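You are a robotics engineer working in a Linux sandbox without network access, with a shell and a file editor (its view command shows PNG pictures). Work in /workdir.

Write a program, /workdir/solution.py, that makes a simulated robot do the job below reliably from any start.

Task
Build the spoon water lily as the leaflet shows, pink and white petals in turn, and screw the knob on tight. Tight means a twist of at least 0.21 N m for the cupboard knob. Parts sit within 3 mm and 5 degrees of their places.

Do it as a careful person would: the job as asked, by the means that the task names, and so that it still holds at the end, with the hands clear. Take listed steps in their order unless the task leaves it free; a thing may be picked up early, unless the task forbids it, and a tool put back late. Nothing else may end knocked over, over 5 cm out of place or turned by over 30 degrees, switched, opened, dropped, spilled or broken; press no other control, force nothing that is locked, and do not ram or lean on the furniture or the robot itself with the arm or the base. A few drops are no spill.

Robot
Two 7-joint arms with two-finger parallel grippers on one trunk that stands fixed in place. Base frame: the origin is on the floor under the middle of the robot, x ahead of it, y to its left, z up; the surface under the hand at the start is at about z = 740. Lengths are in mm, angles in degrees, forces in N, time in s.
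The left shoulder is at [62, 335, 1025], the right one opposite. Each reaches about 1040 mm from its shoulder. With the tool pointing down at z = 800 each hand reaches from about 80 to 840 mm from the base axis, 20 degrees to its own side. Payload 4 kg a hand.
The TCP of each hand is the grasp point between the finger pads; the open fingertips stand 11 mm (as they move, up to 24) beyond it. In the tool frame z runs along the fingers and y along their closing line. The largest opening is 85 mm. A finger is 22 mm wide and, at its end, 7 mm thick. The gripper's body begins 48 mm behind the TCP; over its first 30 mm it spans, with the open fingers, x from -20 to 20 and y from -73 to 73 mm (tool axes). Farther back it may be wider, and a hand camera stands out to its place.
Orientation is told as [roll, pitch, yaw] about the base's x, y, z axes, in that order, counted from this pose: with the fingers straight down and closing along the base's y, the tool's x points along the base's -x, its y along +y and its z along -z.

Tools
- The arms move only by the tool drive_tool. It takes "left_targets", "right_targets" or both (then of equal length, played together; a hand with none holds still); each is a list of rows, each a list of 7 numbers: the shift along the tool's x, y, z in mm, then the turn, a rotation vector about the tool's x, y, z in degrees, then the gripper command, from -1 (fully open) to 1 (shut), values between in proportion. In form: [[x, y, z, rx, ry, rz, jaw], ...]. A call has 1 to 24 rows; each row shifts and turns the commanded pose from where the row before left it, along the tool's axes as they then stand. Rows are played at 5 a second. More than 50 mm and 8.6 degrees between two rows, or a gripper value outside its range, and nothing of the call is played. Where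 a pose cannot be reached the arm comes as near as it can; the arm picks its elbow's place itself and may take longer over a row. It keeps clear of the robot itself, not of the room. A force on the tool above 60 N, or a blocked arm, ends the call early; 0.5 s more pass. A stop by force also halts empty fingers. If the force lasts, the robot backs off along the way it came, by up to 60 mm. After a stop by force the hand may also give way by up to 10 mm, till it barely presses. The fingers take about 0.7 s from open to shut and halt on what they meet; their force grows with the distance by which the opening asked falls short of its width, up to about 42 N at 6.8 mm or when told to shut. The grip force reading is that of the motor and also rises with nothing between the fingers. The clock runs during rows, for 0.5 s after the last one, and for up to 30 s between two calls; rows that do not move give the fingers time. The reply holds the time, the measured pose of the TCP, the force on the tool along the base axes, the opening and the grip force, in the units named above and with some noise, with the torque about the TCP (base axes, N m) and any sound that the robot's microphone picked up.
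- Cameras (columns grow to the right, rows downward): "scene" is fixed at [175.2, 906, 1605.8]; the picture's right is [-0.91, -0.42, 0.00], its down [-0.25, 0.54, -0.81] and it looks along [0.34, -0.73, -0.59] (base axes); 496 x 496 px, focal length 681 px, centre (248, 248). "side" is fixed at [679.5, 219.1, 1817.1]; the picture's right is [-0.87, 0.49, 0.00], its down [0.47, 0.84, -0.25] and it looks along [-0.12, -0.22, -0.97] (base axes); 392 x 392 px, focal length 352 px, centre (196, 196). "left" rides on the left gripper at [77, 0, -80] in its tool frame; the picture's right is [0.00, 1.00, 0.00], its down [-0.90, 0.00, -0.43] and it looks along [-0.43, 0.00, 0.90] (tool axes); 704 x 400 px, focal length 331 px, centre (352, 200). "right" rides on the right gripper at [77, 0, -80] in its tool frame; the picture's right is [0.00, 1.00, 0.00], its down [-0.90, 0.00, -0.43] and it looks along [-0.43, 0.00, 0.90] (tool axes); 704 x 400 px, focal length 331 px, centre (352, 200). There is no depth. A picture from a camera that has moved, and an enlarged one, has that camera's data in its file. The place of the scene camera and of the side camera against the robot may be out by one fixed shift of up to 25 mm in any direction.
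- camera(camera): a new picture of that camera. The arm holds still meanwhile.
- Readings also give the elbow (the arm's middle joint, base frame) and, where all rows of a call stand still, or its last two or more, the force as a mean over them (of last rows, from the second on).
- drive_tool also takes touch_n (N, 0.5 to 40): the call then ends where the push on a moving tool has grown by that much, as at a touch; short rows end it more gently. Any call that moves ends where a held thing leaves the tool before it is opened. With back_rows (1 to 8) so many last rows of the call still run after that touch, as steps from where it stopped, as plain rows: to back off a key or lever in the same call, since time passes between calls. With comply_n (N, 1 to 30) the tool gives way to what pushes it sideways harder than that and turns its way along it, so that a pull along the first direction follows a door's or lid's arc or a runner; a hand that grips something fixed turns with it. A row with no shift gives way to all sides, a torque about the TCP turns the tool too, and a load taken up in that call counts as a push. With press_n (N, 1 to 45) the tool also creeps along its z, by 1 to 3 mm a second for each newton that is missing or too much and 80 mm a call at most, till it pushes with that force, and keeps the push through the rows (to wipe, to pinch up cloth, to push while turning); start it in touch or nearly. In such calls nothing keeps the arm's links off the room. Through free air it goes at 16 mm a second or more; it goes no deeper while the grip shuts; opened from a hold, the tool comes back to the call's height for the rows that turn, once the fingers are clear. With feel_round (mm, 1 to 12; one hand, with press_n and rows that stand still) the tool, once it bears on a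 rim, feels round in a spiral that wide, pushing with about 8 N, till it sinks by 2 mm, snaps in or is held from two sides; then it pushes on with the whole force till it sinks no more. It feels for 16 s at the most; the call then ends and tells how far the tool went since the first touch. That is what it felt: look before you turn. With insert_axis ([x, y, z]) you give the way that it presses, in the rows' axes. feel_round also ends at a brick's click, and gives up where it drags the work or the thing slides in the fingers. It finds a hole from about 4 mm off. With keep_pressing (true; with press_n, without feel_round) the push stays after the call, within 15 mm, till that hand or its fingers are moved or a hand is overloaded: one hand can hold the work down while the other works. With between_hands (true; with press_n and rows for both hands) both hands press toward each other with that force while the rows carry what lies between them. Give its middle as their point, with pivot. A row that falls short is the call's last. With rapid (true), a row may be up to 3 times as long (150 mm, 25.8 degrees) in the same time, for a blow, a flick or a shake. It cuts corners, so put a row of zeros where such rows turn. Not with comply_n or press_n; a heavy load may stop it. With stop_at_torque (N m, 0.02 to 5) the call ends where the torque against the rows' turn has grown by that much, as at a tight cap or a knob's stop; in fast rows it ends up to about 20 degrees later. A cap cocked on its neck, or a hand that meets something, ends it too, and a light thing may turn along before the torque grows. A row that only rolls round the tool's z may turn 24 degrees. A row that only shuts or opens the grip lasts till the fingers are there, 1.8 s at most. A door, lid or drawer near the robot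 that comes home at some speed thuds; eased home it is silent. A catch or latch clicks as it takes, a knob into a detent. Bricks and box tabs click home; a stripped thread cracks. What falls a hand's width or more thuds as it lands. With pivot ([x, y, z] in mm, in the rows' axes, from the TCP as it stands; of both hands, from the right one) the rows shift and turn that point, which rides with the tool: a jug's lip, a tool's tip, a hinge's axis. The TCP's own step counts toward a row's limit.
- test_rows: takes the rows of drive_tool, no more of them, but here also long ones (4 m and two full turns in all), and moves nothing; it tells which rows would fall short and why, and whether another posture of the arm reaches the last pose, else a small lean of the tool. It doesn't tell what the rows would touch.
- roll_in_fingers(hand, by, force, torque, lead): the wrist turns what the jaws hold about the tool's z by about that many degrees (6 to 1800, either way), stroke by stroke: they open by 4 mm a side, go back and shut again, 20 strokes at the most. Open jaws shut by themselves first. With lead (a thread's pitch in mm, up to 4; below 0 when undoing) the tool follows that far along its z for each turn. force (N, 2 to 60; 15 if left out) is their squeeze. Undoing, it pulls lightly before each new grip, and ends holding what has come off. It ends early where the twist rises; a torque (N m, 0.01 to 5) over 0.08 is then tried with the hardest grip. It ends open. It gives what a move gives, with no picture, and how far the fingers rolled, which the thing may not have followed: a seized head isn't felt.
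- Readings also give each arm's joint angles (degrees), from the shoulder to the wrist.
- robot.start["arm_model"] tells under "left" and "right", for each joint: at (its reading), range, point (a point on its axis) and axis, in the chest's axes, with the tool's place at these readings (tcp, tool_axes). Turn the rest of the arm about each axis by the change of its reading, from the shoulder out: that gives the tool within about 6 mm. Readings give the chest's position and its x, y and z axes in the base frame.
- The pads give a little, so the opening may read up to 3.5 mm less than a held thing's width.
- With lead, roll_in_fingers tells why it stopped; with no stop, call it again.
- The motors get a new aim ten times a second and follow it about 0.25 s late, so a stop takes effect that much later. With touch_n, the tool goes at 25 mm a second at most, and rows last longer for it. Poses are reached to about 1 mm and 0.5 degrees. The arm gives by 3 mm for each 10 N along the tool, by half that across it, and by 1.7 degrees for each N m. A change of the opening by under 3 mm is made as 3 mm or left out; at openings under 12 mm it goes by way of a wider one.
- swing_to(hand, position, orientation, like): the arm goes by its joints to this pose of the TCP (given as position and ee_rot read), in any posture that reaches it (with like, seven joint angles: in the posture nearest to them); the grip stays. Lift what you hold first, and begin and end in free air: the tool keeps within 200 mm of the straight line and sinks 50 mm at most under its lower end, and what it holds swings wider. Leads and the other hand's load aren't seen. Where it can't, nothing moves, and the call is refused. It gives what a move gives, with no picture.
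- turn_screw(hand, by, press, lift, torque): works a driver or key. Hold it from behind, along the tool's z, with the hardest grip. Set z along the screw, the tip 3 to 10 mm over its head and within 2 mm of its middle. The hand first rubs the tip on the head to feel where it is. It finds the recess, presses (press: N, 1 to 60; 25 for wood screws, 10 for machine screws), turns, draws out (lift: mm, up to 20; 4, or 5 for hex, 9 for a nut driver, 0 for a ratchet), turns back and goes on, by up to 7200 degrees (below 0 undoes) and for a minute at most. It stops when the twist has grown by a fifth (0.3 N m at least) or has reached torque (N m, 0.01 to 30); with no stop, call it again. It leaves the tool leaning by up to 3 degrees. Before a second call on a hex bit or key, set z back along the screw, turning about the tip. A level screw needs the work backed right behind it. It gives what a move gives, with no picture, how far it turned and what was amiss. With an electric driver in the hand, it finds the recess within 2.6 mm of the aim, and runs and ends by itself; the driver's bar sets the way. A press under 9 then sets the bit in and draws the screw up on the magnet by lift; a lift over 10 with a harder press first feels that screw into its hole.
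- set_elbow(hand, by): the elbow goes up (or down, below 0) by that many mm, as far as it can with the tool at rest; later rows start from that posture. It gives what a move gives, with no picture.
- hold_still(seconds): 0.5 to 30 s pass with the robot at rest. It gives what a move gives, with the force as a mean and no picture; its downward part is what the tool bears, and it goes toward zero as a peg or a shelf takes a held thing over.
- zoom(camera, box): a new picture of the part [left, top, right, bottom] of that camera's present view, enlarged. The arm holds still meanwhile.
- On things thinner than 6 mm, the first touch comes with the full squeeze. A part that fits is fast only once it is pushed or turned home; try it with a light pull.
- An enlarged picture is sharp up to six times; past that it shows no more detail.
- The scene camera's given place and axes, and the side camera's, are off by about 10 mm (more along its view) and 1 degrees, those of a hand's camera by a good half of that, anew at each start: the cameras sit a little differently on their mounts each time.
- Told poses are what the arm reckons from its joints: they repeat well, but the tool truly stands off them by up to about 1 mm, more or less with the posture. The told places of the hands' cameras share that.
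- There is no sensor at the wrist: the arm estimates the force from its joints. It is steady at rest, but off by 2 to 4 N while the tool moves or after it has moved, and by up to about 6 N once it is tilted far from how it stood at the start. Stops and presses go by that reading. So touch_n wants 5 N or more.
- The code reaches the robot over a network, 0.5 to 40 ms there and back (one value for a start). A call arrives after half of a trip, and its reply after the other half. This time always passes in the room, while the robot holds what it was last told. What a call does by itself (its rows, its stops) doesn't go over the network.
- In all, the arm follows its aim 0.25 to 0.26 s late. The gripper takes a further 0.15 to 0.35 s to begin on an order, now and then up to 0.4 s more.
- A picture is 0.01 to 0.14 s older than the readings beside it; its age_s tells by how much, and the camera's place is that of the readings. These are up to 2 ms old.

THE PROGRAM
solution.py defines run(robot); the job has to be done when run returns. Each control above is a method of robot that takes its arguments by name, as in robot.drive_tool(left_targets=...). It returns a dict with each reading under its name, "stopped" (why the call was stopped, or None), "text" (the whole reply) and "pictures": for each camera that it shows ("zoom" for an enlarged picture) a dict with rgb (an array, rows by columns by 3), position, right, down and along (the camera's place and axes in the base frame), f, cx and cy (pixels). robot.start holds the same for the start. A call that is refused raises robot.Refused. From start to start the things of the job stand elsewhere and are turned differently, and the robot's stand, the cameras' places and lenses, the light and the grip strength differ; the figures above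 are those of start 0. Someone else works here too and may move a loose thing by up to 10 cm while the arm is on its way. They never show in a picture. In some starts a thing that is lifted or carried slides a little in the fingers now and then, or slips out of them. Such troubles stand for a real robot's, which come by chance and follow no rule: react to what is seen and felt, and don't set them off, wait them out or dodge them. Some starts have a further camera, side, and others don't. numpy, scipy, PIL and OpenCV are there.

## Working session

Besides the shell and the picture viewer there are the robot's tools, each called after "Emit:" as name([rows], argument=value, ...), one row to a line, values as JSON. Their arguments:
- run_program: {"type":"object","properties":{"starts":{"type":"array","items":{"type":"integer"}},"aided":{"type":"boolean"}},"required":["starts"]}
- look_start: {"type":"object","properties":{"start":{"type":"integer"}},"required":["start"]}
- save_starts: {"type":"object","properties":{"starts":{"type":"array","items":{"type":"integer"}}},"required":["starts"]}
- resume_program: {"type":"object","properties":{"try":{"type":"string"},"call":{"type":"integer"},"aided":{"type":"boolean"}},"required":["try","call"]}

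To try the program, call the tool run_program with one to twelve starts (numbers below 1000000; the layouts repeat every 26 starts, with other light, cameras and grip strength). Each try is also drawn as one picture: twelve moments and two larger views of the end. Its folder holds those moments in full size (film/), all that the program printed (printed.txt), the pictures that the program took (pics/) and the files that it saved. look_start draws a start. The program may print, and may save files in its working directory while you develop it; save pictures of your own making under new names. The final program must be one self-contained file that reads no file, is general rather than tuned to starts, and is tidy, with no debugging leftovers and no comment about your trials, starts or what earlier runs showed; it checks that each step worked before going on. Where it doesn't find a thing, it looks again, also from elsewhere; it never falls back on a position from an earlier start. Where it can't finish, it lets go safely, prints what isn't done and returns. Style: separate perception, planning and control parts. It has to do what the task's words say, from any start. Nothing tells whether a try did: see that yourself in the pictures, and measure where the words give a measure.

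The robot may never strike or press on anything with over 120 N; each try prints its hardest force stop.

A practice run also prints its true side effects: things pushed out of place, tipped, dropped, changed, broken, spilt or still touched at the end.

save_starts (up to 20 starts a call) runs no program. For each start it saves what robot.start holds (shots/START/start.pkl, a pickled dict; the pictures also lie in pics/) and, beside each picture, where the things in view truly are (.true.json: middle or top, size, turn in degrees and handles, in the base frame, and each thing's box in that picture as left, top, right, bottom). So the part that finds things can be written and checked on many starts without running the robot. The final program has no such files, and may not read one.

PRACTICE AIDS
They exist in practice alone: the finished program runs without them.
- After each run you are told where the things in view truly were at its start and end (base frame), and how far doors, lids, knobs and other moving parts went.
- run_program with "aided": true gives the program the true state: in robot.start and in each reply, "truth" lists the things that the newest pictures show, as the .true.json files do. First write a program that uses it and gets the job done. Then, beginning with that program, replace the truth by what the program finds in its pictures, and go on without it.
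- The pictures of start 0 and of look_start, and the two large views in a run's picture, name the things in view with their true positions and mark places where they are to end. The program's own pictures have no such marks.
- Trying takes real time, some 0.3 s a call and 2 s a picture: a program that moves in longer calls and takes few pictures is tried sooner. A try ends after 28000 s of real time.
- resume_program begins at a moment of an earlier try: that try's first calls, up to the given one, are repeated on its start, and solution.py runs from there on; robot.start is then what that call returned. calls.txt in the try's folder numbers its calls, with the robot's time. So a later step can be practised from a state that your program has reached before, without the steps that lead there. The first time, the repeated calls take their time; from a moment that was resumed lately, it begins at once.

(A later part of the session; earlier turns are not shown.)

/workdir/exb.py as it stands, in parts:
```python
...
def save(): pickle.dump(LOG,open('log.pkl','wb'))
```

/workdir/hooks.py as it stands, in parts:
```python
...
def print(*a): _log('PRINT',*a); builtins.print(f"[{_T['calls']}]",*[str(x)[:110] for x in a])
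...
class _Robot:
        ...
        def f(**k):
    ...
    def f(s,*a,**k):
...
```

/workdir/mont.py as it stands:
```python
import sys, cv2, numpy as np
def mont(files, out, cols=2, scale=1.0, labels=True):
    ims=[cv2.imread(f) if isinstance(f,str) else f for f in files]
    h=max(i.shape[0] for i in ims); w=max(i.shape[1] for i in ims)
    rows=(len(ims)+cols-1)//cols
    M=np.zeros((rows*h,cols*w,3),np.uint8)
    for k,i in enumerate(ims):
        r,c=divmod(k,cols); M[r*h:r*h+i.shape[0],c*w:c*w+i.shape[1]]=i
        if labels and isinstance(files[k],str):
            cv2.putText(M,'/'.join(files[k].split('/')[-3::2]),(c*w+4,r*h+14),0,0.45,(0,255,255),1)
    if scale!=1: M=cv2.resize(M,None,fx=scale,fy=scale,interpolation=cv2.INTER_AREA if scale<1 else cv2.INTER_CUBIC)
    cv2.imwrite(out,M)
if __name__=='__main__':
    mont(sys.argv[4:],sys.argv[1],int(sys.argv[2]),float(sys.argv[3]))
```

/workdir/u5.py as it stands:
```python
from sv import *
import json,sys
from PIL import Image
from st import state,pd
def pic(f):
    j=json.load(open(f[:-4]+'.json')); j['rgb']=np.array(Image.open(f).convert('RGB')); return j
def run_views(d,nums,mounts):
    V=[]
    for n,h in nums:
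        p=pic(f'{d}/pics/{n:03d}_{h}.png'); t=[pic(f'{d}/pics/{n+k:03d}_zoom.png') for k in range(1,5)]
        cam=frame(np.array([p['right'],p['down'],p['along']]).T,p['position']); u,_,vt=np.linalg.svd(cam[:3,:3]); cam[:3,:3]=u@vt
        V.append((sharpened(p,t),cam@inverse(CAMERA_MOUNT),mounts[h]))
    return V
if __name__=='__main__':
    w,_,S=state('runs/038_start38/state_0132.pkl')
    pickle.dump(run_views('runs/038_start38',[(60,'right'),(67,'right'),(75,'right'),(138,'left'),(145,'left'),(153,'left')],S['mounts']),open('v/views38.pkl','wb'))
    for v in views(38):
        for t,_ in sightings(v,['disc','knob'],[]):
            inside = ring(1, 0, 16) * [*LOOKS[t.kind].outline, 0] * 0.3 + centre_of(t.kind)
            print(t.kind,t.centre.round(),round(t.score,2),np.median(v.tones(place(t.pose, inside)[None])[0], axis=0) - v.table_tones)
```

Emit:
run_program(starts=[228,229,230,231,232,233,234,235,236,237,238,239])

```text
start 228: the program ran to its end; ended at 1786 s after 1192 calls; force stops 0; side effects: none; picture: runs/068_start228/film.png
truly, at the start (base frame, mm): lily stand middle [672.0, -33.0, 795.0], turned -114.0 degrees; tart tin middle [566.0, -278.0, 748.0], turned 94.0 degrees; large hub middle [361.0, -374.0, 756.0], turned -57.0 degrees; soup spoon middle [544.0, 417.0, 743.0], turned -28.0 degrees; soup spoon middle [567.0, 261.0, 743.0], turned 86.0 degrees; soup spoon middle [437.0, 280.0, 743.0], turned -149.0 degrees; soup spoon middle [502.0, 139.0, 743.0], turned -122.0 degrees; soup spoon middle [837.0, 316.0, 743.0], turned -156.0 degrees; soup spoon middle [675.0, 461.0, 743.0], turned -103.0 degrees; soup spoon middle [540.0, 2.0, 743.0], turned 161.0 degrees; soup spoon middle [794.0, 205.0, 743.0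], turned 24.0 degrees; small hub middle [691.0, -491.0, 761.0], turned -66.0 degrees; teaspoon middle [749.0, 99.0, 742.0], turned 171.0 degrees; teaspoon middle [425.0, -220.0, 742.0], turned 102.0 degrees; teaspoon middle [842.0, -532.0, 742.0], turned 114.0 degrees; teaspoon middle [734.0, -216.0, 760.0], turned -161.0 degrees
truly, at the end (base frame, mm): lily stand middle [672.0, -33.0, 795.0], turned -115.0 degrees; tart tin middle [672.0, -33.0, 770.0], turned 89.0 degrees; large hub middle [673.0, -33.0, 780.0], turned 44.0 degrees; soup spoon middle [603.0, -31.0, 787.0], turned 179.0 degrees; soup spoon middle [624.0, 17.0, 787.0], turned 134.0 degrees; soup spoon middle [742.0, -34.0, 787.0], turned -1.0 degrees; soup spoon middle [722.0, -82.0, 787.0], turned -46.0 degrees; soup spoon middle [674.0, 37.0, 787.0], turned 89.0 degrees; soup spoon middle [623.0, -81.0, 787.0], turned -136.0 degrees; soup spoon middle [672.0, -102.0, 787.0], turned -91.0 degrees; soup spoon middle [723.0, 16.0, 787.0], turned 44.0 degrees; small hub middle [672.0, -32.0, 818.0], turned 149.0 degrees; teaspoon middle [714.0, -57.0, 817.0], turned -31.0 degrees; teaspoon middle [631.0, -7.0, 817.0], turned 149.0 degrees; teaspoon middle [630.0, -56.0, 817.0], turned -151.0 degrees; teaspoon middle [672.0, -81.0, 817.0], turned -91.0 degrees
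[251] Trying again: the white spoon is no longer where it was.
[1189] The lily is built, and its knob is tightened with about 0.29 N m.

start 229: the program ran to its end; ended at 2105 s after 1418 calls; force stops 0; side effects: none; picture: runs/068_start229/film.png
truly, at the start (base frame, mm): lily stand middle [625.0, -50.0, 795.0], turned -90.0 degrees; tart tin middle [479.0, -286.0, 748.0], turned 61.0 degrees; large hub middle [528.0, -473.0, 756.0], turned 87.0 degrees; soup spoon middle [507.0, 248.0, 743.0], turned -103.0 degrees; soup spoon middle [512.0, 50.0, 743.0], turned -87.0 degrees; soup spoon middle [593.0, 52.0, 743.0], turned 96.0 degrees; soup spoon middle [562.0, -153.0, 743.0], turned -166.0 degrees; soup spoon middle [556.0, 427.0, 743.0], turned 11.0 degrees; soup spoon middle [734.0, 341.0, 756.0], turned 173.0 degrees; soup spoon middle [857.0, 254.0, 743.0], turned -152.0 degrees; soup spoon middle [417.0, 93.0, 743.0], turned -96.0 degrees; small hub middle [627.0, -484.0, 761.0], turned -86.0 degrees; teaspoon middle [723.0, -183.0, 742.0], turned 50.0 degrees; teaspoon middle [608.0, -280.0, 750.0], turned -84.0 degrees; teaspoon middle [597.0, -398.0, 742.0], turned 90.0 degrees; teaspoon middle [665.0, -159.0, 742.0], turned 155.0 degrees
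truly, at the end (base frame, mm): lily stand middle [625.0, -50.0, 795.0], turned -91.0 degrees; tart tin middle [626.0, -50.0, 770.0], turned -98.0 degrees; large hub middle [625.0, -50.0, 780.0], turned 88.0 degrees; soup spoon middle [695.0, -52.0, 787.0], turned -2.0 degrees; soup spoon middle [676.0, -3.0, 787.0], turned 43.0 degrees; soup spoon middle [623.0, -119.0, 787.0], turned -92.0 degrees; soup spoon middle [575.0, -98.0, 787.0], turned -137.0 degrees; soup spoon middle [628.0, 20.0, 787.0], turned 88.0 degrees; soup spoon middle [578.0, 1.0, 787.0], turned 133.0 degrees; soup spoon middle [556.0, -48.0, 787.0], turned 178.0 degrees; soup spoon middle [672.0, -101.0, 787.0], turned -47.0 degrees; small hub middle [625.0, -50.0, 818.0], turned -31.0 degrees; teaspoon middle [582.0, -74.0, 817.0], turned -151.0 degrees; teaspoon middle [624.0, -99.0, 817.0], turned -91.0 degrees; teaspoon middle [668.0, -27.0, 817.0], turned 29.0 degrees; teaspoon middle [583.0, -24.0, 817.0], turned 149.0 degrees
[110] Trying again: the tin is no longer where it was.
[369] Trying again: there is less room round the teaspoon than it seemed.
[1416] The lily is built, and its knob is tightened with about 0.28 N m.

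start 230: the program ran to its end; ended at 1955 s after 1253 calls; force stops 0; side effects: none; picture: runs/068_start230/film.png
truly, at the start (base frame, mm): lily stand middle [620.0, 2.0, 795.0], turned -93.0 degrees; tart tin middle [412.0, -213.0, 748.0], turned 140.0 degrees; large hub middle [395.0, -379.0, 756.0], turned -140.0 degrees; soup spoon middle [709.0, 386.0, 743.0], turned 39.0 degrees; soup spoon middle [361.0, 157.0, 743.0], turned 87.0 degrees; soup spoon middle [467.0, -70.0, 743.0], turned 179.0 degrees; soup spoon middle [439.0, 331.0, 743.0], turned 23.0 degrees; soup spoon middle [497.0, 194.0, 743.0], turned -114.0 degrees; soup spoon middle [746.0, 291.0, 743.0], turned -28.0 degrees; soup spoon middle [375.0, -8.0, 743.0], turned 14.0 degrees; soup spoon middle [576.0, 112.0, 743.0], turned 1.0 degrees; small hub middle [879.0, -342.0, 761.0], turned -75.0 degrees; teaspoon middle [717.0, 39.0, 742.0], turned 79.0 degrees; teaspoon middle [722.0, -410.0, 742.0], turned 148.0 degrees; teaspoon middle [686.0, -282.0, 760.0], turned 8.0 degrees; teaspoon middle [584.0, -221.0, 742.0], turned 102.0 degrees
truly, at the end (base frame, mm): lily stand middle [620.0, 2.0, 795.0], turned -93.0 degrees; tart tin middle [620.0, 2.0, 770.0], turned 144.0 degrees; large hub middle [620.0, 3.0, 780.0], turned 105.0 degrees; soup spoon middle [656.0, 63.0, 787.0], turned 60.0 degrees; soup spoon middle [603.0, 70.0, 787.0], turned 105.0 degrees; soup spoon middle [585.0, -57.0, 787.0], turned -120.0 degrees; soup spoon middle [553.0, -15.0, 787.0], turned -165.0 degrees; soup spoon middle [560.0, 38.0, 787.0], turned 150.0 degrees; soup spoon middle [687.0, 20.0, 787.0], turned 15.0 degrees; soup spoon middle [680.0, -32.0, 787.0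], turned -30.0 degrees; soup spoon middle [638.0, -64.0, 787.0], turned -75.0 degrees; small hub middle [621.0, 3.0, 818.0], turned 0.0 degrees; teaspoon middle [670.0, 3.0, 817.0], turned 0.0 degrees; teaspoon middle [572.0, 3.0, 817.0], turned 180.0 degrees; teaspoon middle [596.0, 45.0, 817.0], turned 120.0 degrees; teaspoon middle [645.0, -40.0, 817.0], turned -60.0 degrees
[166] Trying again: a move was stopped: stopped in row 3 (right hand): the held thing left the tool; the commanded p
[1251] The lily is built, and its knob is tightened with about 0.30 N m.

start 231: the program ran to its end; ended at 1700 s after 1094 calls; force stops 0; side effects: none; picture: runs/068_start231/film.png
truly, at the start (base frame, mm): lily stand middle [389.0, 67.0, 795.0], turned 58.0 degrees; tart tin middle [488.0, -168.0, 748.0], turned -108.0 degrees; large hub middle [483.0, -309.0, 756.0], turned -99.0 degrees; soup spoon middle [479.0, 203.0, 743.0], turned 12.0 degrees; soup spoon middle [626.0, 568.0, 743.0], turned -113.0 degrees; soup spoon middle [418.0, 384.0, 743.0], turned -125.0 degrees; soup spoon middle [557.0, -8.0, 743.0], turned 84.0 degrees; soup spoon middle [733.0, 471.0, 743.0], turned 61.0 degrees; soup spoon middle [607.0, 381.0, 763.0], turned -20.0 degrees; soup spoon middle [805.0, 314.0, 743.0], turned 78.0 degrees; soup spoon middle [701.0, 232.0, 743.0], turned 63.0 degrees; small hub middle [818.0, -313.0, 761.0], turned -121.0 degrees; teaspoon middle [750.0, -60.0, 742.0], turned -172.0 degrees; teaspoon middle [452.0, -66.0, 742.0], turned 15.0 degrees; teaspoon middle [732.0, -16.0, 742.0], turned 92.0 degrees; teaspoon middle [633.0, 10.0, 742.0], turned 105.0 degrees
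truly, at the end (base frame, mm): lily stand middle [318.0, 124.0, 795.0], turned 59.0 degrees; tart tin middle [318.0, 124.0, 770.0], turned -144.0 degrees; large hub middle [318.0, 124.0, 780.0], turned -90.0 degrees; soup spoon middle [367.0, 173.0, 787.0], turned 45.0 degrees; soup spoon middle [318.0, 54.0, 787.0], turned -90.0 degrees; soup spoon middle [368.0, 75.0, 787.0], turned -45.0 degrees; soup spoon middle [388.0, 124.0, 787.0], turned 0.0 degrees; soup spoon middle [269.0, 173.0, 787.0], turned 135.0 degrees; soup spoon middle [319.0, 193.0, 787.0], turned 90.0 degrees; soup spoon middle [269.0, 75.0, 787.0], turned -135.0 degrees; soup spoon middle [249.0, 124.0, 787.0], turned -180.0 degrees; small hub middle [318.0, 123.0, 818.0], turned -45.0 degrees; teaspoon middle [330.0, 171.0, 817.0], turned 75.0 degrees; teaspoon middle [271.0, 110.0, 817.0], turned -165.0 degrees; teaspoon middle [305.0, 76.0, 817.0], turned -105.0 degrees; teaspoon middle [284.0, 158.0, 817.0], turned 135.0 degrees
[147] Trying again: the stand is not where it was.
[1093] The lily is built, and its knob is tightened with about 0.43 N m.

start 232: the program ran to its end; ended at 1842 s after 1218 calls; force stops 0; side effects: none; picture: runs/068_start232/film.png
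truly, at the start (base frame, mm): lily stand middle [649.0, 18.0, 795.0], turned -128.0 degrees; tart tin middle [465.0, -212.0, 748.0], turned 92.0 degrees; large hub middle [571.0, -484.0, 756.0], turned 173.0 degrees; soup spoon middle [421.0, 373.0, 743.0], turned -1.0 degrees; soup spoon middle [894.0, 327.0, 743.0], turned 50.0 degrees; soup spoon middle [537.0, 27.0, 743.0], turned 180.0 degrees; soup spoon middle [730.0, 296.0, 743.0], turned 25.0 degrees; soup spoon middle [812.0, 442.0, 743.0], turned -145.0 degrees; soup spoon middle [449.0, 223.0, 743.0], turned -62.0 degrees; soup spoon middle [728.0, 199.0, 743.0], turned -96.0 degrees; soup spoon middle [509.0, 88.0, 743.0], turned 178.0 degrees; small hub middle [895.0, -277.0, 761.0], turned -165.0 degrees; teaspoon middle [638.0, -383.0, 742.0], turned 16.0 degrees; teaspoon middle [448.0, -129.0, 742.0], turned 123.0 degrees; teaspoon middle [658.0, -98.0, 742.0], turned 2.0 degrees; teaspoon middle [575.0, -217.0, 742.0], turned -104.0 degrees
truly, at the end (base frame, mm): lily stand middle [649.0, 18.0, 795.0], turned -129.0 degrees; tart tin middle [649.0, 18.0, 770.0], turned 120.0 degrees; large hub middle [649.0, 19.0, 780.0], turned -91.0 degrees; soup spoon middle [598.0, -29.0, 787.0], turned -136.0 degrees; soup spoon middle [647.0, -51.0, 787.0], turned -91.0 degrees; soup spoon middle [697.0, -31.0, 787.0], turned -46.0 degrees; soup spoon middle [718.0, 17.0, 787.0], turned -1.0 degrees; soup spoon middle [699.0, 67.0, 787.0], turned 44.0 degrees; soup spoon middle [650.0, 88.0, 787.0], turned 89.0 degrees; soup spoon middle [600.0, 68.0, 787.0], turned 134.0 degrees; soup spoon middle [579.0, 20.0, 787.0], turned 179.0 degrees; small hub middle [649.0, 18.0, 818.0], turned 165.0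 degrees; teaspoon middle [636.0, 65.0, 817.0], turned 105.0 degrees; teaspoon middle [614.0, -16.0, 817.0], turned -135.0 degrees; teaspoon middle [661.0, -29.0, 817.0], turned -75.0 degrees; teaspoon middle [696.0, 6.0, 817.0], turned -15.0 degrees
[637] Trying again: the arm has no room to take the pink spoon so.
[1215] The lily is built, and its knob is tightened with about 0.35 N m.

start 233: the program ran to its end; ended at 1859 s after 1205 calls; force stops 0; side effects: none; picture: runs/068_start233/film.png
truly, at the start (base frame, mm): lily stand middle [593.0, -8.0, 795.0], turned -177.0 degrees; tart tin middle [380.0, -110.0, 748.0], turned -69.0 degrees; large hub middle [454.0, -316.0, 756.0], turned 22.0 degrees; soup spoon middle [467.0, 97.0, 743.0], turned -101.0 degrees; soup spoon middle [380.0, 184.0, 743.0], turned -93.0 degrees; soup spoon middle [733.0, 29.0, 743.0], turned -137.0 degrees; soup spoon middle [610.0, 122.0, 761.0], turned 93.0 degrees; soup spoon middle [790.0, 343.0, 743.0], turned -145.0 degrees; soup spoon middle [465.0, 405.0, 743.0], turned -145.0 degrees; soup spoon middle [746.0, 110.0, 743.0], turned 129.0 degrees; soup spoon middle [454.0, 292.0, 743.0], turned -168.0 degrees; small hub middle [671.0, -419.0, 761.0], turned 46.0 degrees; teaspoon middle [777.0, -424.0, 742.0], turned 109.0 degrees; teaspoon middle [657.0, -112.0, 742.0], turned -13.0 degrees; teaspoon middle [546.0, -212.0, 742.0], turned 18.0 degrees; teaspoon middle [613.0, -126.0, 742.0], turned 162.0 degrees
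truly, at the end (base frame, mm): lily stand middle [594.0, -8.0, 795.0], turned -179.0 degrees; tart tin middle [595.0, -8.0, 770.0], turned 135.0 degrees; large hub middle [595.0, -7.0, 780.0], turned -3.0 degrees; soup spoon middle [526.0, -3.0, 787.0], turned 177.0 degrees; soup spoon middle [647.0, 39.0, 787.0], turned 42.0 degrees; soup spoon middle [664.0, -11.0, 787.0], turned -3.0 degrees; soup spoon middle [549.0, 45.0, 787.0], turned 132.0 degrees; soup spoon middle [591.0, -77.0, 787.0], turned -93.0 degrees; soup spoon middle [641.0, -59.0, 787.0], turned -48.0 degrees; soup spoon middle [598.0, 62.0, 787.0], turned 87.0 degrees; soup spoon middle [544.0, -54.0, 787.0], turned -138.0 degrees; small hub middle [594.0, -7.0, 818.0], turned 56.0 degrees; teaspoon middle [643.0, -10.0, 817.0], turned -4.0 degrees; teaspoon middle [573.0, 37.0, 817.0], turned 116.0 degrees; teaspoon middle [616.0, -50.0, 817.0], turned -64.0 degrees; teaspoon middle [567.0, -47.0, 817.0], turned -124.0 degrees
[111] Trying again: the tin is no longer where it was.
[1201] The lily is built, and its knob is tightened with about 0.30 N m.

start 234: the program ran to its end; ended at 1861 s after 1226 calls; force stops 0; side effects: none; picture: runs/068_start234/film.png
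truly, at the start (base frame, mm): lily stand middle [654.0, -133.0, 795.0], turned -77.0 degrees; tart tin middle [396.0, -260.0, 748.0], turned -119.0 degrees; large hub middle [503.0, -536.0, 756.0], turned 174.0 degrees; soup spoon middle [414.0, 233.0, 743.0], turned -74.0 degrees; soup spoon middle [589.0, 327.0, 743.0], turned -172.0 degrees; soup spoon middle [501.0, -61.0, 743.0], turned -147.0 degrees; soup spoon middle [524.0, 128.0, 743.0], turned -85.0 degrees; soup spoon middle [662.0, 211.0, 763.0], turned -110.0 degrees; soup spoon middle [759.0, 260.0, 743.0], turned 110.0 degrees; soup spoon middle [822.0, 147.0, 743.0], turned 163.0 degrees; soup spoon middle [736.0, 2.0, 743.0], turned 116.0 degrees; small hub middle [479.0, -406.0, 761.0], turned -51.0 degrees; teaspoon middle [729.0, -423.0, 760.0], turned -156.0 degrees; teaspoon middle [721.0, -294.0, 760.0], turned -86.0 degrees; teaspoon middle [868.0, -415.0, 742.0], turned 50.0 degrees; teaspoon middle [768.0, -370.0, 742.0], turned 12.0 degrees
truly, at the end (base frame, mm): lily stand middle [654.0, -135.0, 795.0], turned -82.0 degrees; tart tin middle [654.0, -134.0, 770.0], turned -149.0 degrees; large hub middle [654.0, -134.0, 780.0], turned 10.0 degrees; soup spoon middle [597.0, -94.0, 787.0], turned 145.0 degrees; soup spoon middle [585.0, -146.0, 787.0], turned -170.0 degrees; soup spoon middle [614.0, -191.0, 787.0], turned -125.0 degrees; soup spoon middle [666.0, -203.0, 787.0], turned -80.0 degrees; soup spoon middle [710.0, -175.0, 787.0], turned -35.0 degrees; soup spoon middle [642.0, -66.0, 787.0], turned 100.0 degrees; soup spoon middle [694.0, -78.0, 787.0], turned 55.0 degrees; soup spoon middle [722.0, -123.0, 787.0], turned 10.0 degrees; small hub middle [653.0,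 -135.0, 818.0], turned 26.0 degrees; teaspoon middle [697.0, -113.0, 817.0], turned 26.0 degrees; teaspoon middle [656.0, -86.0, 817.0], turned 86.0 degrees; teaspoon middle [694.0, -161.0, 817.0], turned -34.0 degrees; teaspoon middle [609.0, -156.0, 817.0], turned -154.0 degrees
[1224] The lily is built, and its knob is tightened with about 0.29 N m.

start 235: the program ran to its end; ended at 2020 s after 1300 calls; force stops 0; side effects: none; picture: runs/068_start235/film.png
truly, at the start (base frame, mm): lily stand middle [668.0, -66.0, 795.0], turned 82.0 degrees; tart tin middle [544.0, -219.0, 748.0], turned -93.0 degrees; large hub middle [381.0, -159.0, 756.0], turned 94.0 degrees; soup spoon middle [442.0, 81.0, 743.0], turned -51.0 degrees; soup spoon middle [460.0, 168.0, 743.0], turned -156.0 degrees; soup spoon middle [508.0, -35.0, 743.0], turned 177.0 degrees; soup spoon middle [634.0, 187.0, 763.0], turned -167.0 degrees; soup spoon middle [696.0, 311.0, 743.0], turned 75.0 degrees; soup spoon middle [884.0, 260.0, 743.0], turned -152.0 degrees; soup spoon middle [650.0, 456.0, 743.0], turned -166.0 degrees; soup spoon middle [712.0, 57.0, 743.0], turned 130.0 degrees; small hub middle [558.0, -384.0, 761.0], turned -110.0 degrees; teaspoon middle [656.0, -166.0, 742.0], turned -58.0 degrees; teaspoon middle [568.0, -456.0, 742.0], turned -175.0 degrees; teaspoon middle [769.0, -410.0, 742.0], turned -166.0 degrees; teaspoon middle [337.0, -342.0, 742.0], turned 70.0 degrees
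truly, at the end (base frame, mm): lily stand middle [668.0, -65.0, 795.0], turned 82.0 degrees; tart tin middle [669.0, -66.0, 770.0], turned 70.0 degrees; large hub middle [667.0, -66.0, 780.0], turned -31.0 degrees; soup spoon middle [685.0, -133.0, 787.0], turned -76.0 degrees; soup spoon middle [727.0, -101.0, 787.0], turned -31.0 degrees; soup spoon middle [735.0, -48.0, 787.0], turned 14.0 degrees; soup spoon middle [632.0, -125.0, 787.0], turned -121.0 degrees; soup spoon middle [600.0, -83.0, 787.0], turned -166.0 degrees; soup spoon middle [607.0, -30.0, 787.0], turned 149.0 degrees; soup spoon middle [650.0, 2.0, 787.0], turned 104.0 degrees; soup spoon middle [702.0, -6.0, 787.0], turned 59.0 degrees; small hub middle [667.0, -66.0, 818.0], turned -17.0 degrees; teaspoon middle [679.0, -113.0, 817.0], turned -77.0 degrees; teaspoon middle [621.0, -52.0, 817.0], turned 163.0 degrees; teaspoon middle [657.0, -18.0, 817.0], turned 103.0 degrees; teaspoon middle [714.0, -80.0, 817.0], turned -17.0 degrees
[144] Trying again: the tin is no longer where it was.
[1298] The lily is built, and its knob is tightened with about 0.30 N m.

start 236: the program ran to its end; ended at 2054 s after 1357 calls; force stops 0; side effects: none; picture: runs/068_start236/film.png
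truly, at the start (base frame, mm): lily stand middle [659.0, -71.0, 795.0], turned -118.0 degrees; tart tin middle [523.0, -287.0, 748.0], turned -90.0 degrees; large hub middle [697.0, -465.0, 756.0], turned 25.0 degrees; soup spoon middle [605.0, 354.0, 743.0], turned -7.0 degrees; soup spoon middle [781.0, 223.0, 743.0], turned -26.0 degrees; soup spoon middle [698.0, 305.0, 743.0], turned -89.0 degrees; soup spoon middle [693.0, 61.0, 743.0], turned 68.0 degrees; soup spoon middle [833.0, 289.0, 743.0], turned 61.0 degrees; soup spoon middle [344.0, 362.0, 743.0], turned -61.0 degrees; soup spoon middle [648.0, 182.0, 767.0], turned -8.0 degrees; soup spoon middle [461.0, 92.0, 743.0], turned -148.0 degrees; small hub middle [551.0, -419.0, 761.0], turned 43.0 degrees; teaspoon middle [369.0, 17.0, 742.0], turned -82.0 degrees; teaspoon middle [479.0, -132.0, 742.0], turned 132.0 degrees; teaspoon middle [710.0, -213.0, 760.0], turned -106.0 degrees; teaspoon middle [926.0, -341.0, 742.0], turned -126.0 degrees
truly, at the end (base frame, mm): lily stand middle [659.0, -71.0, 795.0], turned -118.0 degrees; tart tin middle [659.0, -71.0, 770.0], turned -90.0 degrees; large hub middle [659.0, -72.0, 780.0], turned -151.0 degrees; soup spoon middle [693.0, -132.0, 787.0], turned -61.0 degrees; soup spoon middle [726.0, -91.0, 787.0], turned -16.0 degrees; soup spoon middle [598.0, -106.0, 787.0], turned -151.0 degrees; soup spoon middle [641.0, -139.0, 787.0], turned -106.0 degrees; soup spoon middle [719.0, -38.0, 787.0], turned 29.0 degrees; soup spoon middle [592.0, -54.0, 787.0], turned 164.0 degrees; soup spoon middle [625.0, -11.0, 787.0], turned 119.0 degrees; soup spoon middle [678.0, -5.0, 787.0], turned 74.0 degrees; small hub middle [659.0, -71.0, 818.0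], turned -91.0 degrees; teaspoon middle [617.0, -95.0, 817.0], turned -151.0 degrees; teaspoon middle [701.0, -96.0, 817.0], turned -31.0 degrees; teaspoon middle [660.0, -23.0, 817.0], turned 89.0 degrees; teaspoon middle [702.0, -48.0, 817.0], turned 29.0 degrees
[1355] The lily is built, and its knob is tightened with about 0.32 N m.

start 237: the program ran to its end; ended at 1779 s after 1182 calls; force stops 0; side effects: none; picture: runs/068_start237/film.png
truly, at the start (base frame, mm): lily stand middle [387.0, 89.0, 795.0], turned -146.0 degrees; tart tin middle [452.0, -273.0, 748.0], turned -110.0 degrees; large hub middle [481.0, -502.0, 756.0], turned 8.0 degrees; soup spoon middle [397.0, 357.0, 743.0], turned -73.0 degrees; soup spoon middle [715.0, 1.0, 743.0], turned 177.0 degrees; soup spoon middle [446.0, 227.0, 743.0], turned 5.0 degrees; soup spoon middle [774.0, 233.0, 743.0], turned 66.0 degrees; soup spoon middle [660.0, 295.0, 761.0], turned -101.0 degrees; soup spoon middle [682.0, 205.0, 767.0], turned 0.0 degrees; soup spoon middle [557.0, 247.0, 743.0], turned -81.0 degrees; soup spoon middle [653.0, -102.0, 743.0], turned -51.0 degrees; small hub middle [694.0, -457.0, 761.0], turned 68.0 degrees; teaspoon middle [565.0, -146.0, 742.0], turned -98.0 degrees; teaspoon middle [669.0, -365.0, 760.0], turned 131.0 degrees; teaspoon middle [290.0, -311.0, 742.0], turned -45.0 degrees; teaspoon middle [635.0, -443.0, 742.0], turned -171.0 degrees
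truly, at the end (base frame, mm): lily stand middle [387.0, 89.0, 795.0], turned -146.0 degrees; tart tin middle [387.0, 90.0, 770.0], turned -145.0 degrees; large hub middle [387.0, 90.0, 780.0], turned 0.0 degrees; soup spoon middle [388.0, 159.0, 787.0], turned 90.0 degrees; soup spoon middle [338.0, 41.0, 787.0], turned -135.0 degrees; soup spoon middle [318.0, 90.0, 787.0], turned -180.0 degrees; soup spoon middle [436.0, 139.0, 787.0], turned 45.0 degrees; soup spoon middle [387.0, 20.0, 787.0], turned -90.0 degrees; soup spoon middle [436.0, 40.0, 787.0], turned -45.0 degrees; soup spoon middle [457.0, 90.0, 787.0], turned 0.0 degrees; soup spoon middle [338.0, 139.0, 787.0], turned 135.0 degrees; small hub middle [387.0, 89.0, 818.0], turned -30.0 degrees; teaspoon middle [429.0, 65.0, 817.0], turned -30.0 degrees; teaspoon middle [387.0, 40.0, 817.0], turned -90.0 degrees; teaspoon middle [429.0, 113.0, 817.0], turned 30.0 degrees; teaspoon middle [344.0, 112.0, 817.0], turned 150.0 degrees
[565] Trying again: there is less room round the pink spoon than it seemed.
[1180] The lily is built, and its knob is tightened with about 0.32 N m.

start 238: the program ran to its end; ended at 2245 s after 1534 calls; force stops 0; side effects: none; picture: runs/068_start238/film.png
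truly, at the start (base frame, mm): lily stand middle [579.0, -7.0, 795.0], turned 80.0 degrees; tart tin middle [447.0, -316.0, 748.0], turned 88.0 degrees; large hub middle [503.0, -469.0, 756.0], turned -171.0 degrees; soup spoon middle [605.0, 303.0, 767.0], turned 173.0 degrees; soup spoon middle [377.0, 258.0, 743.0], turned 48.0 degrees; soup spoon middle [402.0, -43.0, 743.0], turned -137.0 degrees; soup spoon middle [569.0, 190.0, 743.0], turned 64.0 degrees; soup spoon middle [767.0, 318.0, 743.0], turned 13.0 degrees; soup spoon middle [526.0, 100.0, 743.0], turned 174.0 degrees; soup spoon middle [795.0, 258.0, 743.0], turned -37.0 degrees; soup spoon middle [622.0, 441.0, 743.0], turned -126.0 degrees; small hub middle [749.0, -467.0, 761.0], turned -134.0 degrees; teaspoon middle [584.0, -336.0, 750.0], turned -77.0 degrees; teaspoon middle [708.0, -11.0, 742.0], turned 94.0 degrees; teaspoon middle [520.0, -179.0, 742.0], turned -12.0 degrees; teaspoon middle [665.0, -158.0, 742.0], turned -47.0 degrees
truly, at the end (base frame, mm): lily stand middle [580.0, -7.0, 795.0], turned 79.0 degrees; tart tin middle [581.0, -7.0, 770.0], turned 53.0 degrees; large hub middle [581.0, -7.0, 780.0], turned 178.0 degrees; soup spoon middle [650.0, -11.0, 787.0], turned -2.0 degrees; soup spoon middle [632.0, 40.0, 787.0], turned 43.0 degrees; soup spoon middle [511.0, -5.0, 787.0], turned 178.0 degrees; soup spoon middle [533.0, 44.0, 787.0], turned 133.0 degrees; soup spoon middle [584.0, 62.0, 787.0], turned 88.0 degrees; soup spoon middle [628.0, -58.0, 787.0], turned -47.0 degrees; soup spoon middle [578.0, -77.0, 787.0], turned -92.0 degrees; soup spoon middle [529.0, -54.0, 787.0], turned -137.0 degrees; small hub middle [580.0, -6.0, 818.0], turned 58.0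 degrees; teaspoon middle [554.0, -48.0, 817.0], turned -122.0 degrees; teaspoon middle [557.0, 37.0, 817.0], turned 118.0 degrees; teaspoon middle [531.0, -4.0, 817.0], turned 178.0 degrees; teaspoon middle [606.0, 35.0, 817.0], turned 58.0 degrees
[159] Trying again: the large hub is no longer where it was.
[475] Trying again: a move was stopped: stopped in row 3 (left hand): the held thing left the tool; the commanded po
[477] Trying again: a move was stopped: stopped in row 1 (left hand): the held thing left the tool; the commanded po
[724] Trying again: a swing was stopped: stopped (left hand): the held thing left the tool; the commanded pose is no
[1531] The lily is built, and its knob is tightened with about 0.29 N m.

start 239: the program ran to its end; ended at 2285 s after 1471 calls; force stops 0; side effects: none; picture: runs/068_start239/film.png
truly, at the start (base frame, mm): lily stand middle [675.0, 0.0, 795.0], turned -90.0 degrees; tart tin middle [582.0, -219.0, 748.0], turned -90.0 degrees; large hub middle [507.0, -406.0, 756.0], turned -160.0 degrees; soup spoon middle [836.0, 322.0, 743.0], turned 16.0 degrees; soup spoon middle [563.0, 308.0, 743.0], turned -18.0 degrees; soup spoon middle [488.0, 72.0, 743.0], turned -82.0 degrees; soup spoon middle [552.0, 139.0, 743.0], turned -167.0 degrees; soup spoon middle [712.0, 518.0, 743.0], turned -129.0 degrees; soup spoon middle [454.0, 279.0, 743.0], turned -45.0 degrees; soup spoon middle [792.0, 213.0, 743.0], turned -150.0 degrees; soup spoon middle [730.0, 121.0, 743.0], turned -4.0 degrees; small hub middle [715.0, -449.0, 761.0], turned 133.0 degrees; teaspoon middle [581.0, 65.0, 742.0], turned -117.0 degrees; teaspoon middle [445.0, -181.0, 742.0], turned -139.0 degrees; teaspoon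 middle [757.0, 16.0, 742.0], turned -29.0 degrees; teaspoon middle [785.0, -303.0, 760.0], turned -127.0 degrees
truly, at the end (base frame, mm): lily stand middle [656.0, -8.0, 795.0], turned -96.0 degrees; tart tin middle [657.0, -8.0, 770.0], turned 82.0 degrees; large hub middle [656.0, -8.0, 780.0], turned 53.0 degrees; soup spoon middle [587.0, -17.0, 787.0], turned -172.0 degrees; soup spoon middle [614.0, -63.0, 787.0], turned -127.0 degrees; soup spoon middle [665.0, -77.0, 787.0], turned -82.0 degrees; soup spoon middle [711.0, -50.0, 787.0], turned -37.0 degrees; soup spoon middle [647.0, 61.0, 787.0], turned 98.0 degrees; soup spoon middle [699.0, 47.0, 787.0], turned 53.0 degrees; soup spoon middle [725.0, 1.0, 787.0], turned 8.0 degrees; soup spoon middle [601.0, 35.0, 787.0], turned 143.0 degrees; small hub middle [656.0, -8.0, 818.0], turned -142.0 degrees; teaspoon middle [662.0, -56.0, 817.0], turned -82.0 degrees; teaspoon middle [701.0, -26.0, 817.0], turned -22.0 degrees; teaspoon middle [611.0, 10.0, 817.0], turned 158.0 degrees; teaspoon middle [695.0, 22.0, 817.0], turned 38.0 degrees
[628] Trying again: a move was stopped: stopped in row 4 (left hand): the held thing left the tool; the commanded po
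[747] Trying again: a move was stopped: stopped in row 2 (left hand): the held thing left the tool; the commanded po
[1273] Trying again: there is less room round the teaspoon than it seemed.
[1469] The lily is built, and its knob is tightened with about 0.29 N m.
```

```bash
cd /workdir; ls runs/068_start228/film | tail -5; cat > endv.py <<'E'
import sys,glob,re,os,json
from vw import *
ims=[]
for d in sorted(glob.glob(f'runs/{sys.argv[1]}_start*')):
    fs=sorted(glob.glob(d+'/film/11_*'))
    print(d,[os.path.basename(f) for f in fs]); break
E
python endv.py 068; for s in 228 229 230 231 232 233 234 235 236 237 238 239; do echo == $s; python lg.py -b runs/068_start$s | cut -c1-150 | grep -v ' call \|tighten\|survey\|review\|look_over\|   at ' | head -8; done 2>&1 | head -90
```

```text
07_872s.png
08_1076s.png
09_1259s.png
10_1549s.png
11_1786s.png
runs/068_start228 ['11_1786s.png']
== 228
== runs/068_start228
     251 389s LOSE white spoon [581. -13.1 740.3] yaw161.2 tilt23.5 opening 18.4 close_in!.22
     251 389s PRINT Trying again: the white spoon is no longer where it was.
1009 r knob (438,-95) t0 p-0 l0 sN c0.0
1067 r knob (480,0) t0 p-0 l0 sN c0.0 in[0.3,-1.2,0.6]
== 229
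== runs/068_start229
102 l tin (479,-285) t0 p11 l33 sN c0.1
     110 197s LOSE tin [ 479.9 -285.2 740. ] yaw6.6 tilt0.0 opening 11.9 close_in!.08
     110 197s PRINT Trying again: the tin is no longer where it was.
128 r tin (496,-340) t0 p28 l33 sN c0.1 in[-0.3,0.2,-2.5] ok.57[-0.5,0.6,-0.8|0.4]
358 r teaspoon (701,-207) t30 p-35 l7 CLEAR w28 sN c3.2
     369 549s PRINT Trying again: there is less room round the teaspoon than it seemed.
370 r teaspoon (699,-206) t29 p-34 l9 DRAG w0 sN c6.3
== 230
== runs/068_start230
145 r large (395,-378) t0 p-0 l0 sN c0.4
     166 279s PRINT Trying again: a move was stopped: stopped in row 3 (right hand): the held thing left the tool; the commanded pose is now the measu
225 r teaspoon (739,-153) t28 p-25 l8 CLEAR w28 sN c3.0
680 l pink (707,311) t22 p-15 l7 s3 c2.1 ch.77[-1.6,0.0,0.8|0.1,3.4,0.1] in[0.3,-0.5,-1.0] ok.71[-1.5,-0.4,0.5|2.6]
1040 r teaspoon (657,-286) t1 p-0 l1 RELAY w8 s1 c1.4 ch.80[-0.3,0.4,3.4|-0.3,1.5,-0.4]
1132 r disc (703,-468) t0 p-0 l0 sN c0.0 ch.75[-0.1,-0.1,3.0|0.2,-0.0,-0.2] in[0.1,0.3,-1.8] ok.81[-0.2,-0.7,-0.6|1.4]
1175 r knob (530,-140) t0 p-0 l0 sN c0.0 T in[0.5,-0.9,0.3]
== 231
== runs/068_start231
107 l tin (487,-167) t0 p28 l33 sN c0.1
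     147 241s find_lily d=[-75.02 53.88 0. ] r=[0. 0. 0.4] score 0.78 n56  measure_base!.78
     147 241s PRINT Trying again: the stand is not where it was. in[1.5,0.3,-1.9] ok.61[0.8,0.3,-1.2|0.3]
474 l pink (680,194) t22 p-5 l17 RELAY w38 s4 c4.5
566 l white (796,273) t22 p-0 l28 RELAY w10 s5 c1.8 ch.74[0.1,-2.3,0.2|-5.9,0.1,1.5]
1008 l knob (694,173) t0 p-0 l0 sN c0.3 ch.76[-1.1,-1.0,1.4|0.1,0.6,-0.0] T in[-0.6,0.2,0.2]
== 232
== runs/068_start232
109 l tin (465,-212) t0 p21 l33 sN c0.1 in[0.1,-0.4,-1.9] ok.58[-0.0,-0.7,-1.3|0.4]
629 l pink (866,293) t23 p-50 l28 RELAY w10 s4 c1.9 close_in!.82
     637 915s PRINT Trying again: the arm has no room to take the pink spoon so.
638 l pink (866,293) t23 p-60 l37 RELAY w10 s4 c3.3
954 l teaspoon (566,-201) t25 p-15 l10 RELAY w28 s0 c2.9
1132 r knob (398,107) t0 p-0 l0 sN c0.1 in[-0.0,1.0,0.4]
== 233
== runs/068_start233
103 l tin (379,-109) t0 p32 l33 sN c0.1
     111 203s LOSE tin [ 379.2 -109.5 740. ] yaw21.2 tilt0.0 opening 12.0 close_in!.11
     111 203s PRINT Trying again: the tin is no longer where it was.
395 r white (764,60) t24 p5 l29 s0 c0.4
     417 644s REFUSED swing_to it found no way there; nothing moved from [ 20.9 57.2 -2.4 45.9 -17.6 55. 30. ] [748.8 39.9 909. ] {'position': array([
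618 l pink (499,431) t23 p-0 l23 s7 c0.9
     640 944s REFUSED swing_to it found no way there; nothing moved from [ 35.2 33.2 54.2 127.8 119.7 -19.8 29.8] [480.8 416.8 843.1] {'position': arr
== 234
== runs/068_start234
106 r tin (396,-259) t0 p-11 l33 sN c0.4 in[0.5,-0.1,-2.7] ok.56[0.3,-0.2,-1.2|0.1]
470 l white (678,251) t16 p-15 l3 s2 c3.1 in[-0.3,-0.9,-0.7] ok.81[-0.1,-0.6,-1.1|0.5]
611 l white (863,135) t23 p21 l45 RELAY w10 s4 c3.0 ch.73[1.1,1.2,-0.9|4.4,-1.5,-1.4]
876 r teaspoon (719,-264) t1 p5 l5 s5 c1.6 ch.74[-1.6,0.1,0.3|-0.4,3.6,-0.5] T in[-0.2,-0.2,-1.4] ok.77[-0.9,-0.1,0.2|2.0]
1054 r teaspoon (450,-112) t27 p-0 l27 s1 c0.6 ch.75[-1.2,-0.1,0.3|-0.4,3.2,-0.4] in[0.1,0.1,-1.3] ok.77[-1.1,0.0,0.1|2.4]
1143 r knob (459,30) t0 p-0 l0 sN c0.0 T T
== 235
== runs/068_start235
  cal tilt5.6 False d=[0. 0. 0.] r=[0. 0. 0.] miss (6, (0.95)) 
136 l tin (543,-219) t0 p21 l33 sN c0.1
     144 268s LOSE tin [ 543.3 -219. 740.1] yaw14.8 tilt0.0 opening 12.0 close_in!.08
     144 268s PRINT Trying again: the tin is no longer where it was.
162 r tin (549,-121) t0 p21 l33 sN c0.1 in[-1.5,-0.7,-2.0] ok.59[-0.7,0.1,-1.1|0.3]
1038 r teaspoon (626,-336) t4 p-0 l4 RELAY w8 s5 c1.5 ch.82[-0.1,-0.3,2.3|0.1,1.0,0.4]
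1167 r knob (389,-10) t0 p-0 l0 sN c0.0 ch.75[0.5,-1.8,1.3|-0.3,0.6,-0.1]
== 236
== runs/068_start236
  cal tilt22.8 False d=[0. 0. 0.] r=[0. 0. 0.] miss (4, (0.28)) 
129 l tin (523,-286) t0 p0 l33 sN c0.1 ch.64[0.1,2.1,0.4|-0.5,-0.1,0.1] me.81[-1.1,1.4,0.5|0.0,-0.0,0.8] in[0.9,1.4,-2.5] ok.59[0.5,1.0,-1.2|0.5]
271 r teaspoon (719,-188) t3 p-0 l3 CLEAR w8 sN c2.7 cl.81[-1.5,-2.7,-0.4|-4.0,1.7,0.2] ch.66[-0.8,-0.3,2.4|0.5,3.1,0.4]
491 l white (608,190) t6 p-0 l6 s6 c1.8 ch.82[0.4,-0.3,0.2|-3.6,-0.1,-0.2] in[-0.3,0.1,-0.5] ok.82[0.5,-0.1,-0.6|0.3]
1074 r teaspoon (946,-316) t27 p10 l41 RELAY w8 s3 c2.2 ch.80[-0.3,0.8,-0.4|0.6,0.1,-4.0]
1169 r disc (810,-347) t0 p-9 l10 sN c0.3 ch.52[0.2,-0.1,0.3|0.6,-1.3,-0.2] in[-0.1,-0.1,-1.0] ok.83[-0.1,-0.2,-1.4|0.6]
1213 r knob (528,-111) t0 p-0 l0 sN c0.0
== 237
== runs/068_start237
105 l tin (452,-273) t0 p28 l33 sN c0.1 ch.64[0.3,0.3,2.2|-1.6,1.3,-0.3] in[0.1,1.3,-2.3] ok.62[-0.1,1.1,-1.4|0.2]
553 l pink (758,192) t22 p-15 l8 s1 c2.5
     565 822s PRINT Trying again: there is less room round the pink spoon than it seemed.
566 l pink (757,193) t22 p-20 l2 RELAY w10 s1 c2.4
918 r teaspoon (688,-386) t3 p10 l13 RELAY w8 s0 c1.6 cl.74[1.3,0.9,-3.7|1.8,-0.3,0.3] ch.68[-0.9,0.2,3.4|-0.2,4.9,-0.6]
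1097 r knob (399,-94) t0 p-0 l0 sN c0.0 ch.72[-0.6,1.0,1.6|-0.2,-0.3,-0.4] T in[-0.8,-0.1,0.6]
== 238
== runs/068_start238
106 r tin (446,-315) t0 p-0 l33 sN c0.4 ch.59[-0.0,-0.8,2.3|2.4,0.4,0.2] ch.53[0.0,0.0,-0.0|-0.1,0.0,-0.0] in[0.5,0.1,-2.5] ok.56[1.2,0.4,-1.5|0.3]
150 r large (503,-468) t0 p-0 l0 sN c0.0
     159 270s LOSE large hub [ 503.1 -468.8 740. ] yaw8.5 tilt0.0 opening 42.0 close_in!.30
     159 270s PRINT Trying again: the large hub is no longer where it was.
218 r teaspoon (697,-12) t30 p-28 l0 DRAG w0 sN c5.8
```

```bash
cd /workdir; ls runs/068_start228 | grep -v "^fit_\|^state_"; python - <<'E'
from PIL import Image
print(Image.open('runs/068_start228/film.png').size, Image.open('runs/068_start228/film/11_1786s.png').size)
E
ls *.py | tr '\n' ' '; grep -l "film" *.py
```

```text
calls.txt
film
film.png
fit
log.txt
pics
printed.txt
solution.py
(1280, 1000) (640, 400)
b1.py b2.py b3.py b4.py b5.py build.py c4.py c5.py c6.py c7.py c8.py c9.py cal1.py cal2.py cal3.py col1.py d1.py d10.py d11.py d2.py d3.py d4.py d5.py d6.py d7.py d8.py d9.py dev.py e1.py e2.py e3.py e4.py e5.py e6.py e7.py e8.py ed.py ed1.py endv.py ex1.py ex10.py ex11.py ex12.py ex13.py ex14.py ex15.py ex16.py ex17.py ex18.py ex19.py ex2.py ex20.py ex3.py ex4.py ex5.py ex5lib.py ex6.py ex7.py ex8.py ex9.py exb.py exk.py exlib.py good_063.py grip1.py hm.py hooks.py lg.py m1.py m2.py m3.py m4.py m5.py m6.py mc.py mont.py p0.py p1.py p2.py p3.py q1.py q2.py q3.py q4.py s1.py s2.py s3.py s4.py s5.py s6.py s7.py s8.py s9.py shape1.py shape2.py shape3.py shape4.py showlog.py sk.py solution.py st.py sv.py t1.py t2.py t3.py t4.py t5.py tb.py truth.py u1.py u10.py u11.py u2.py u3.py u4.py u5.py u6.py u7.py u8.py u9.py vw.py w1.py w2.py w3.py w4.py w5.py w6.py w7.py wm.py x1.py y1.py y2.py y3.py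 y4.py y5.py z1.py z2.py z3.py z4.py z5.py z6.py z7.py z8.py z9.py endv.py
```

```bash
cd /workdir; python - <<'E'
from PIL import Image
im=Image.open('runs/068_start228/film.png'); im.save('v/top.png')
E
```

```text
(no output)
```

View /workdir/v/top.png

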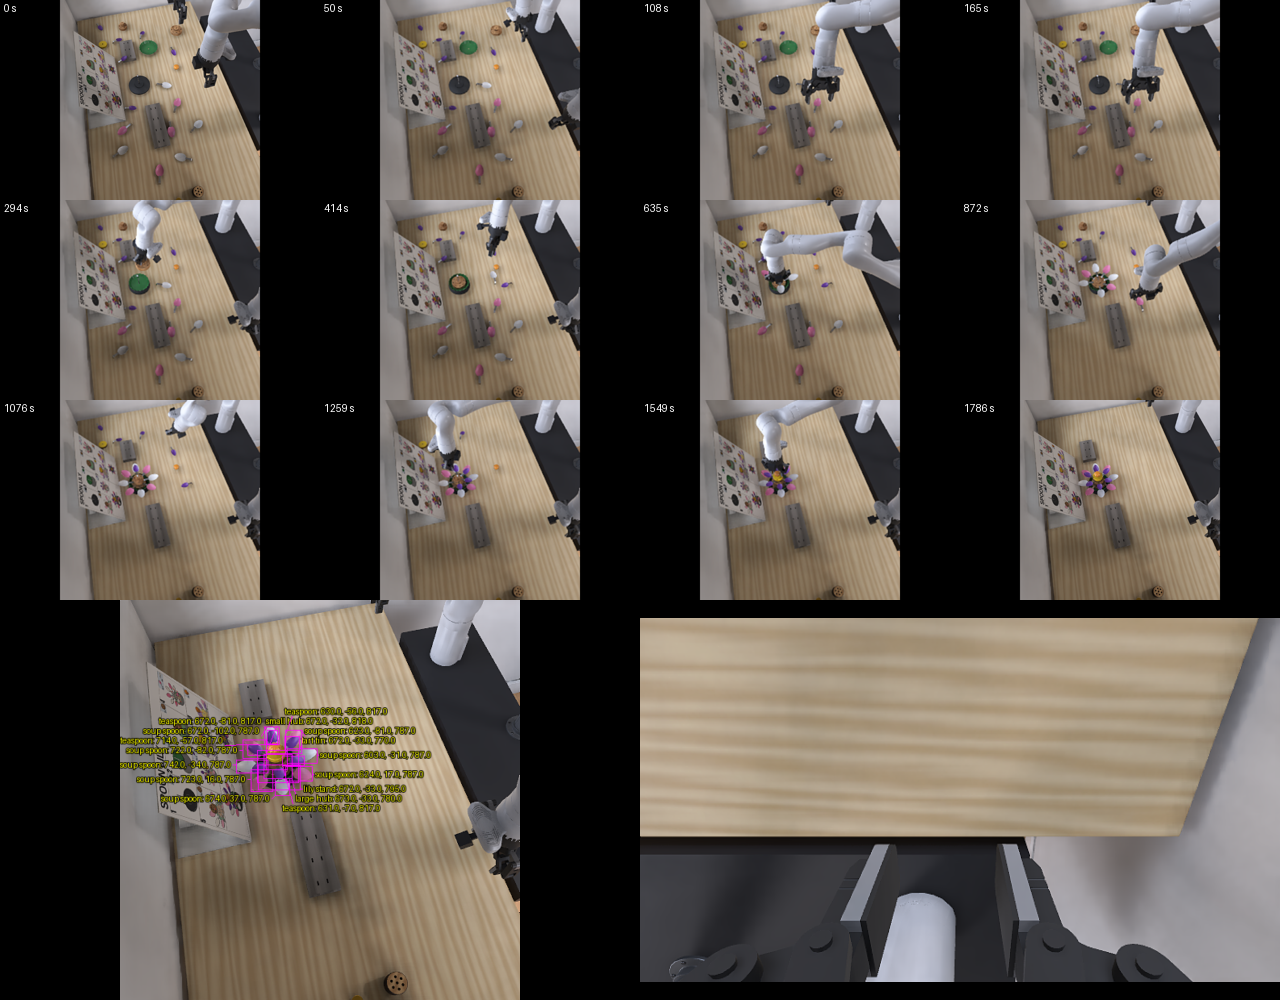

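```bash
cd /workdir; cat > endv.py <<'E'
import sys,glob,cv2,numpy as np
from mont import mont
ims=[]
for d in sorted(glob.glob(f'runs/{sys.argv[1]}_start*')):
    im=cv2.imread(glob.glob(d+'/film/11_*')[0]); f=im.astype(np.float32)+10; b,g,r=f.transpose(2,0,1)
    m=((b/g>1.35)&(r/g>1.15)).astype(np.float32); m=cv2.GaussianBlur(m,(0,0),18); y,x=np.unravel_index(m.argmax(),m.shape)
    c=cv2.getRectSubPix(im,(110,110),(float(x),float(y))); c=cv2.resize(c,(385,385),interpolation=cv2.INTER_CUBIC); cv2.putText(c,d[-3:],(4,16),0,0.6,(0,255,255),2); ims.append(c)
mont(ims,'v/top.png',4)
E
python endv.py 068
```

```text
(no output)
```

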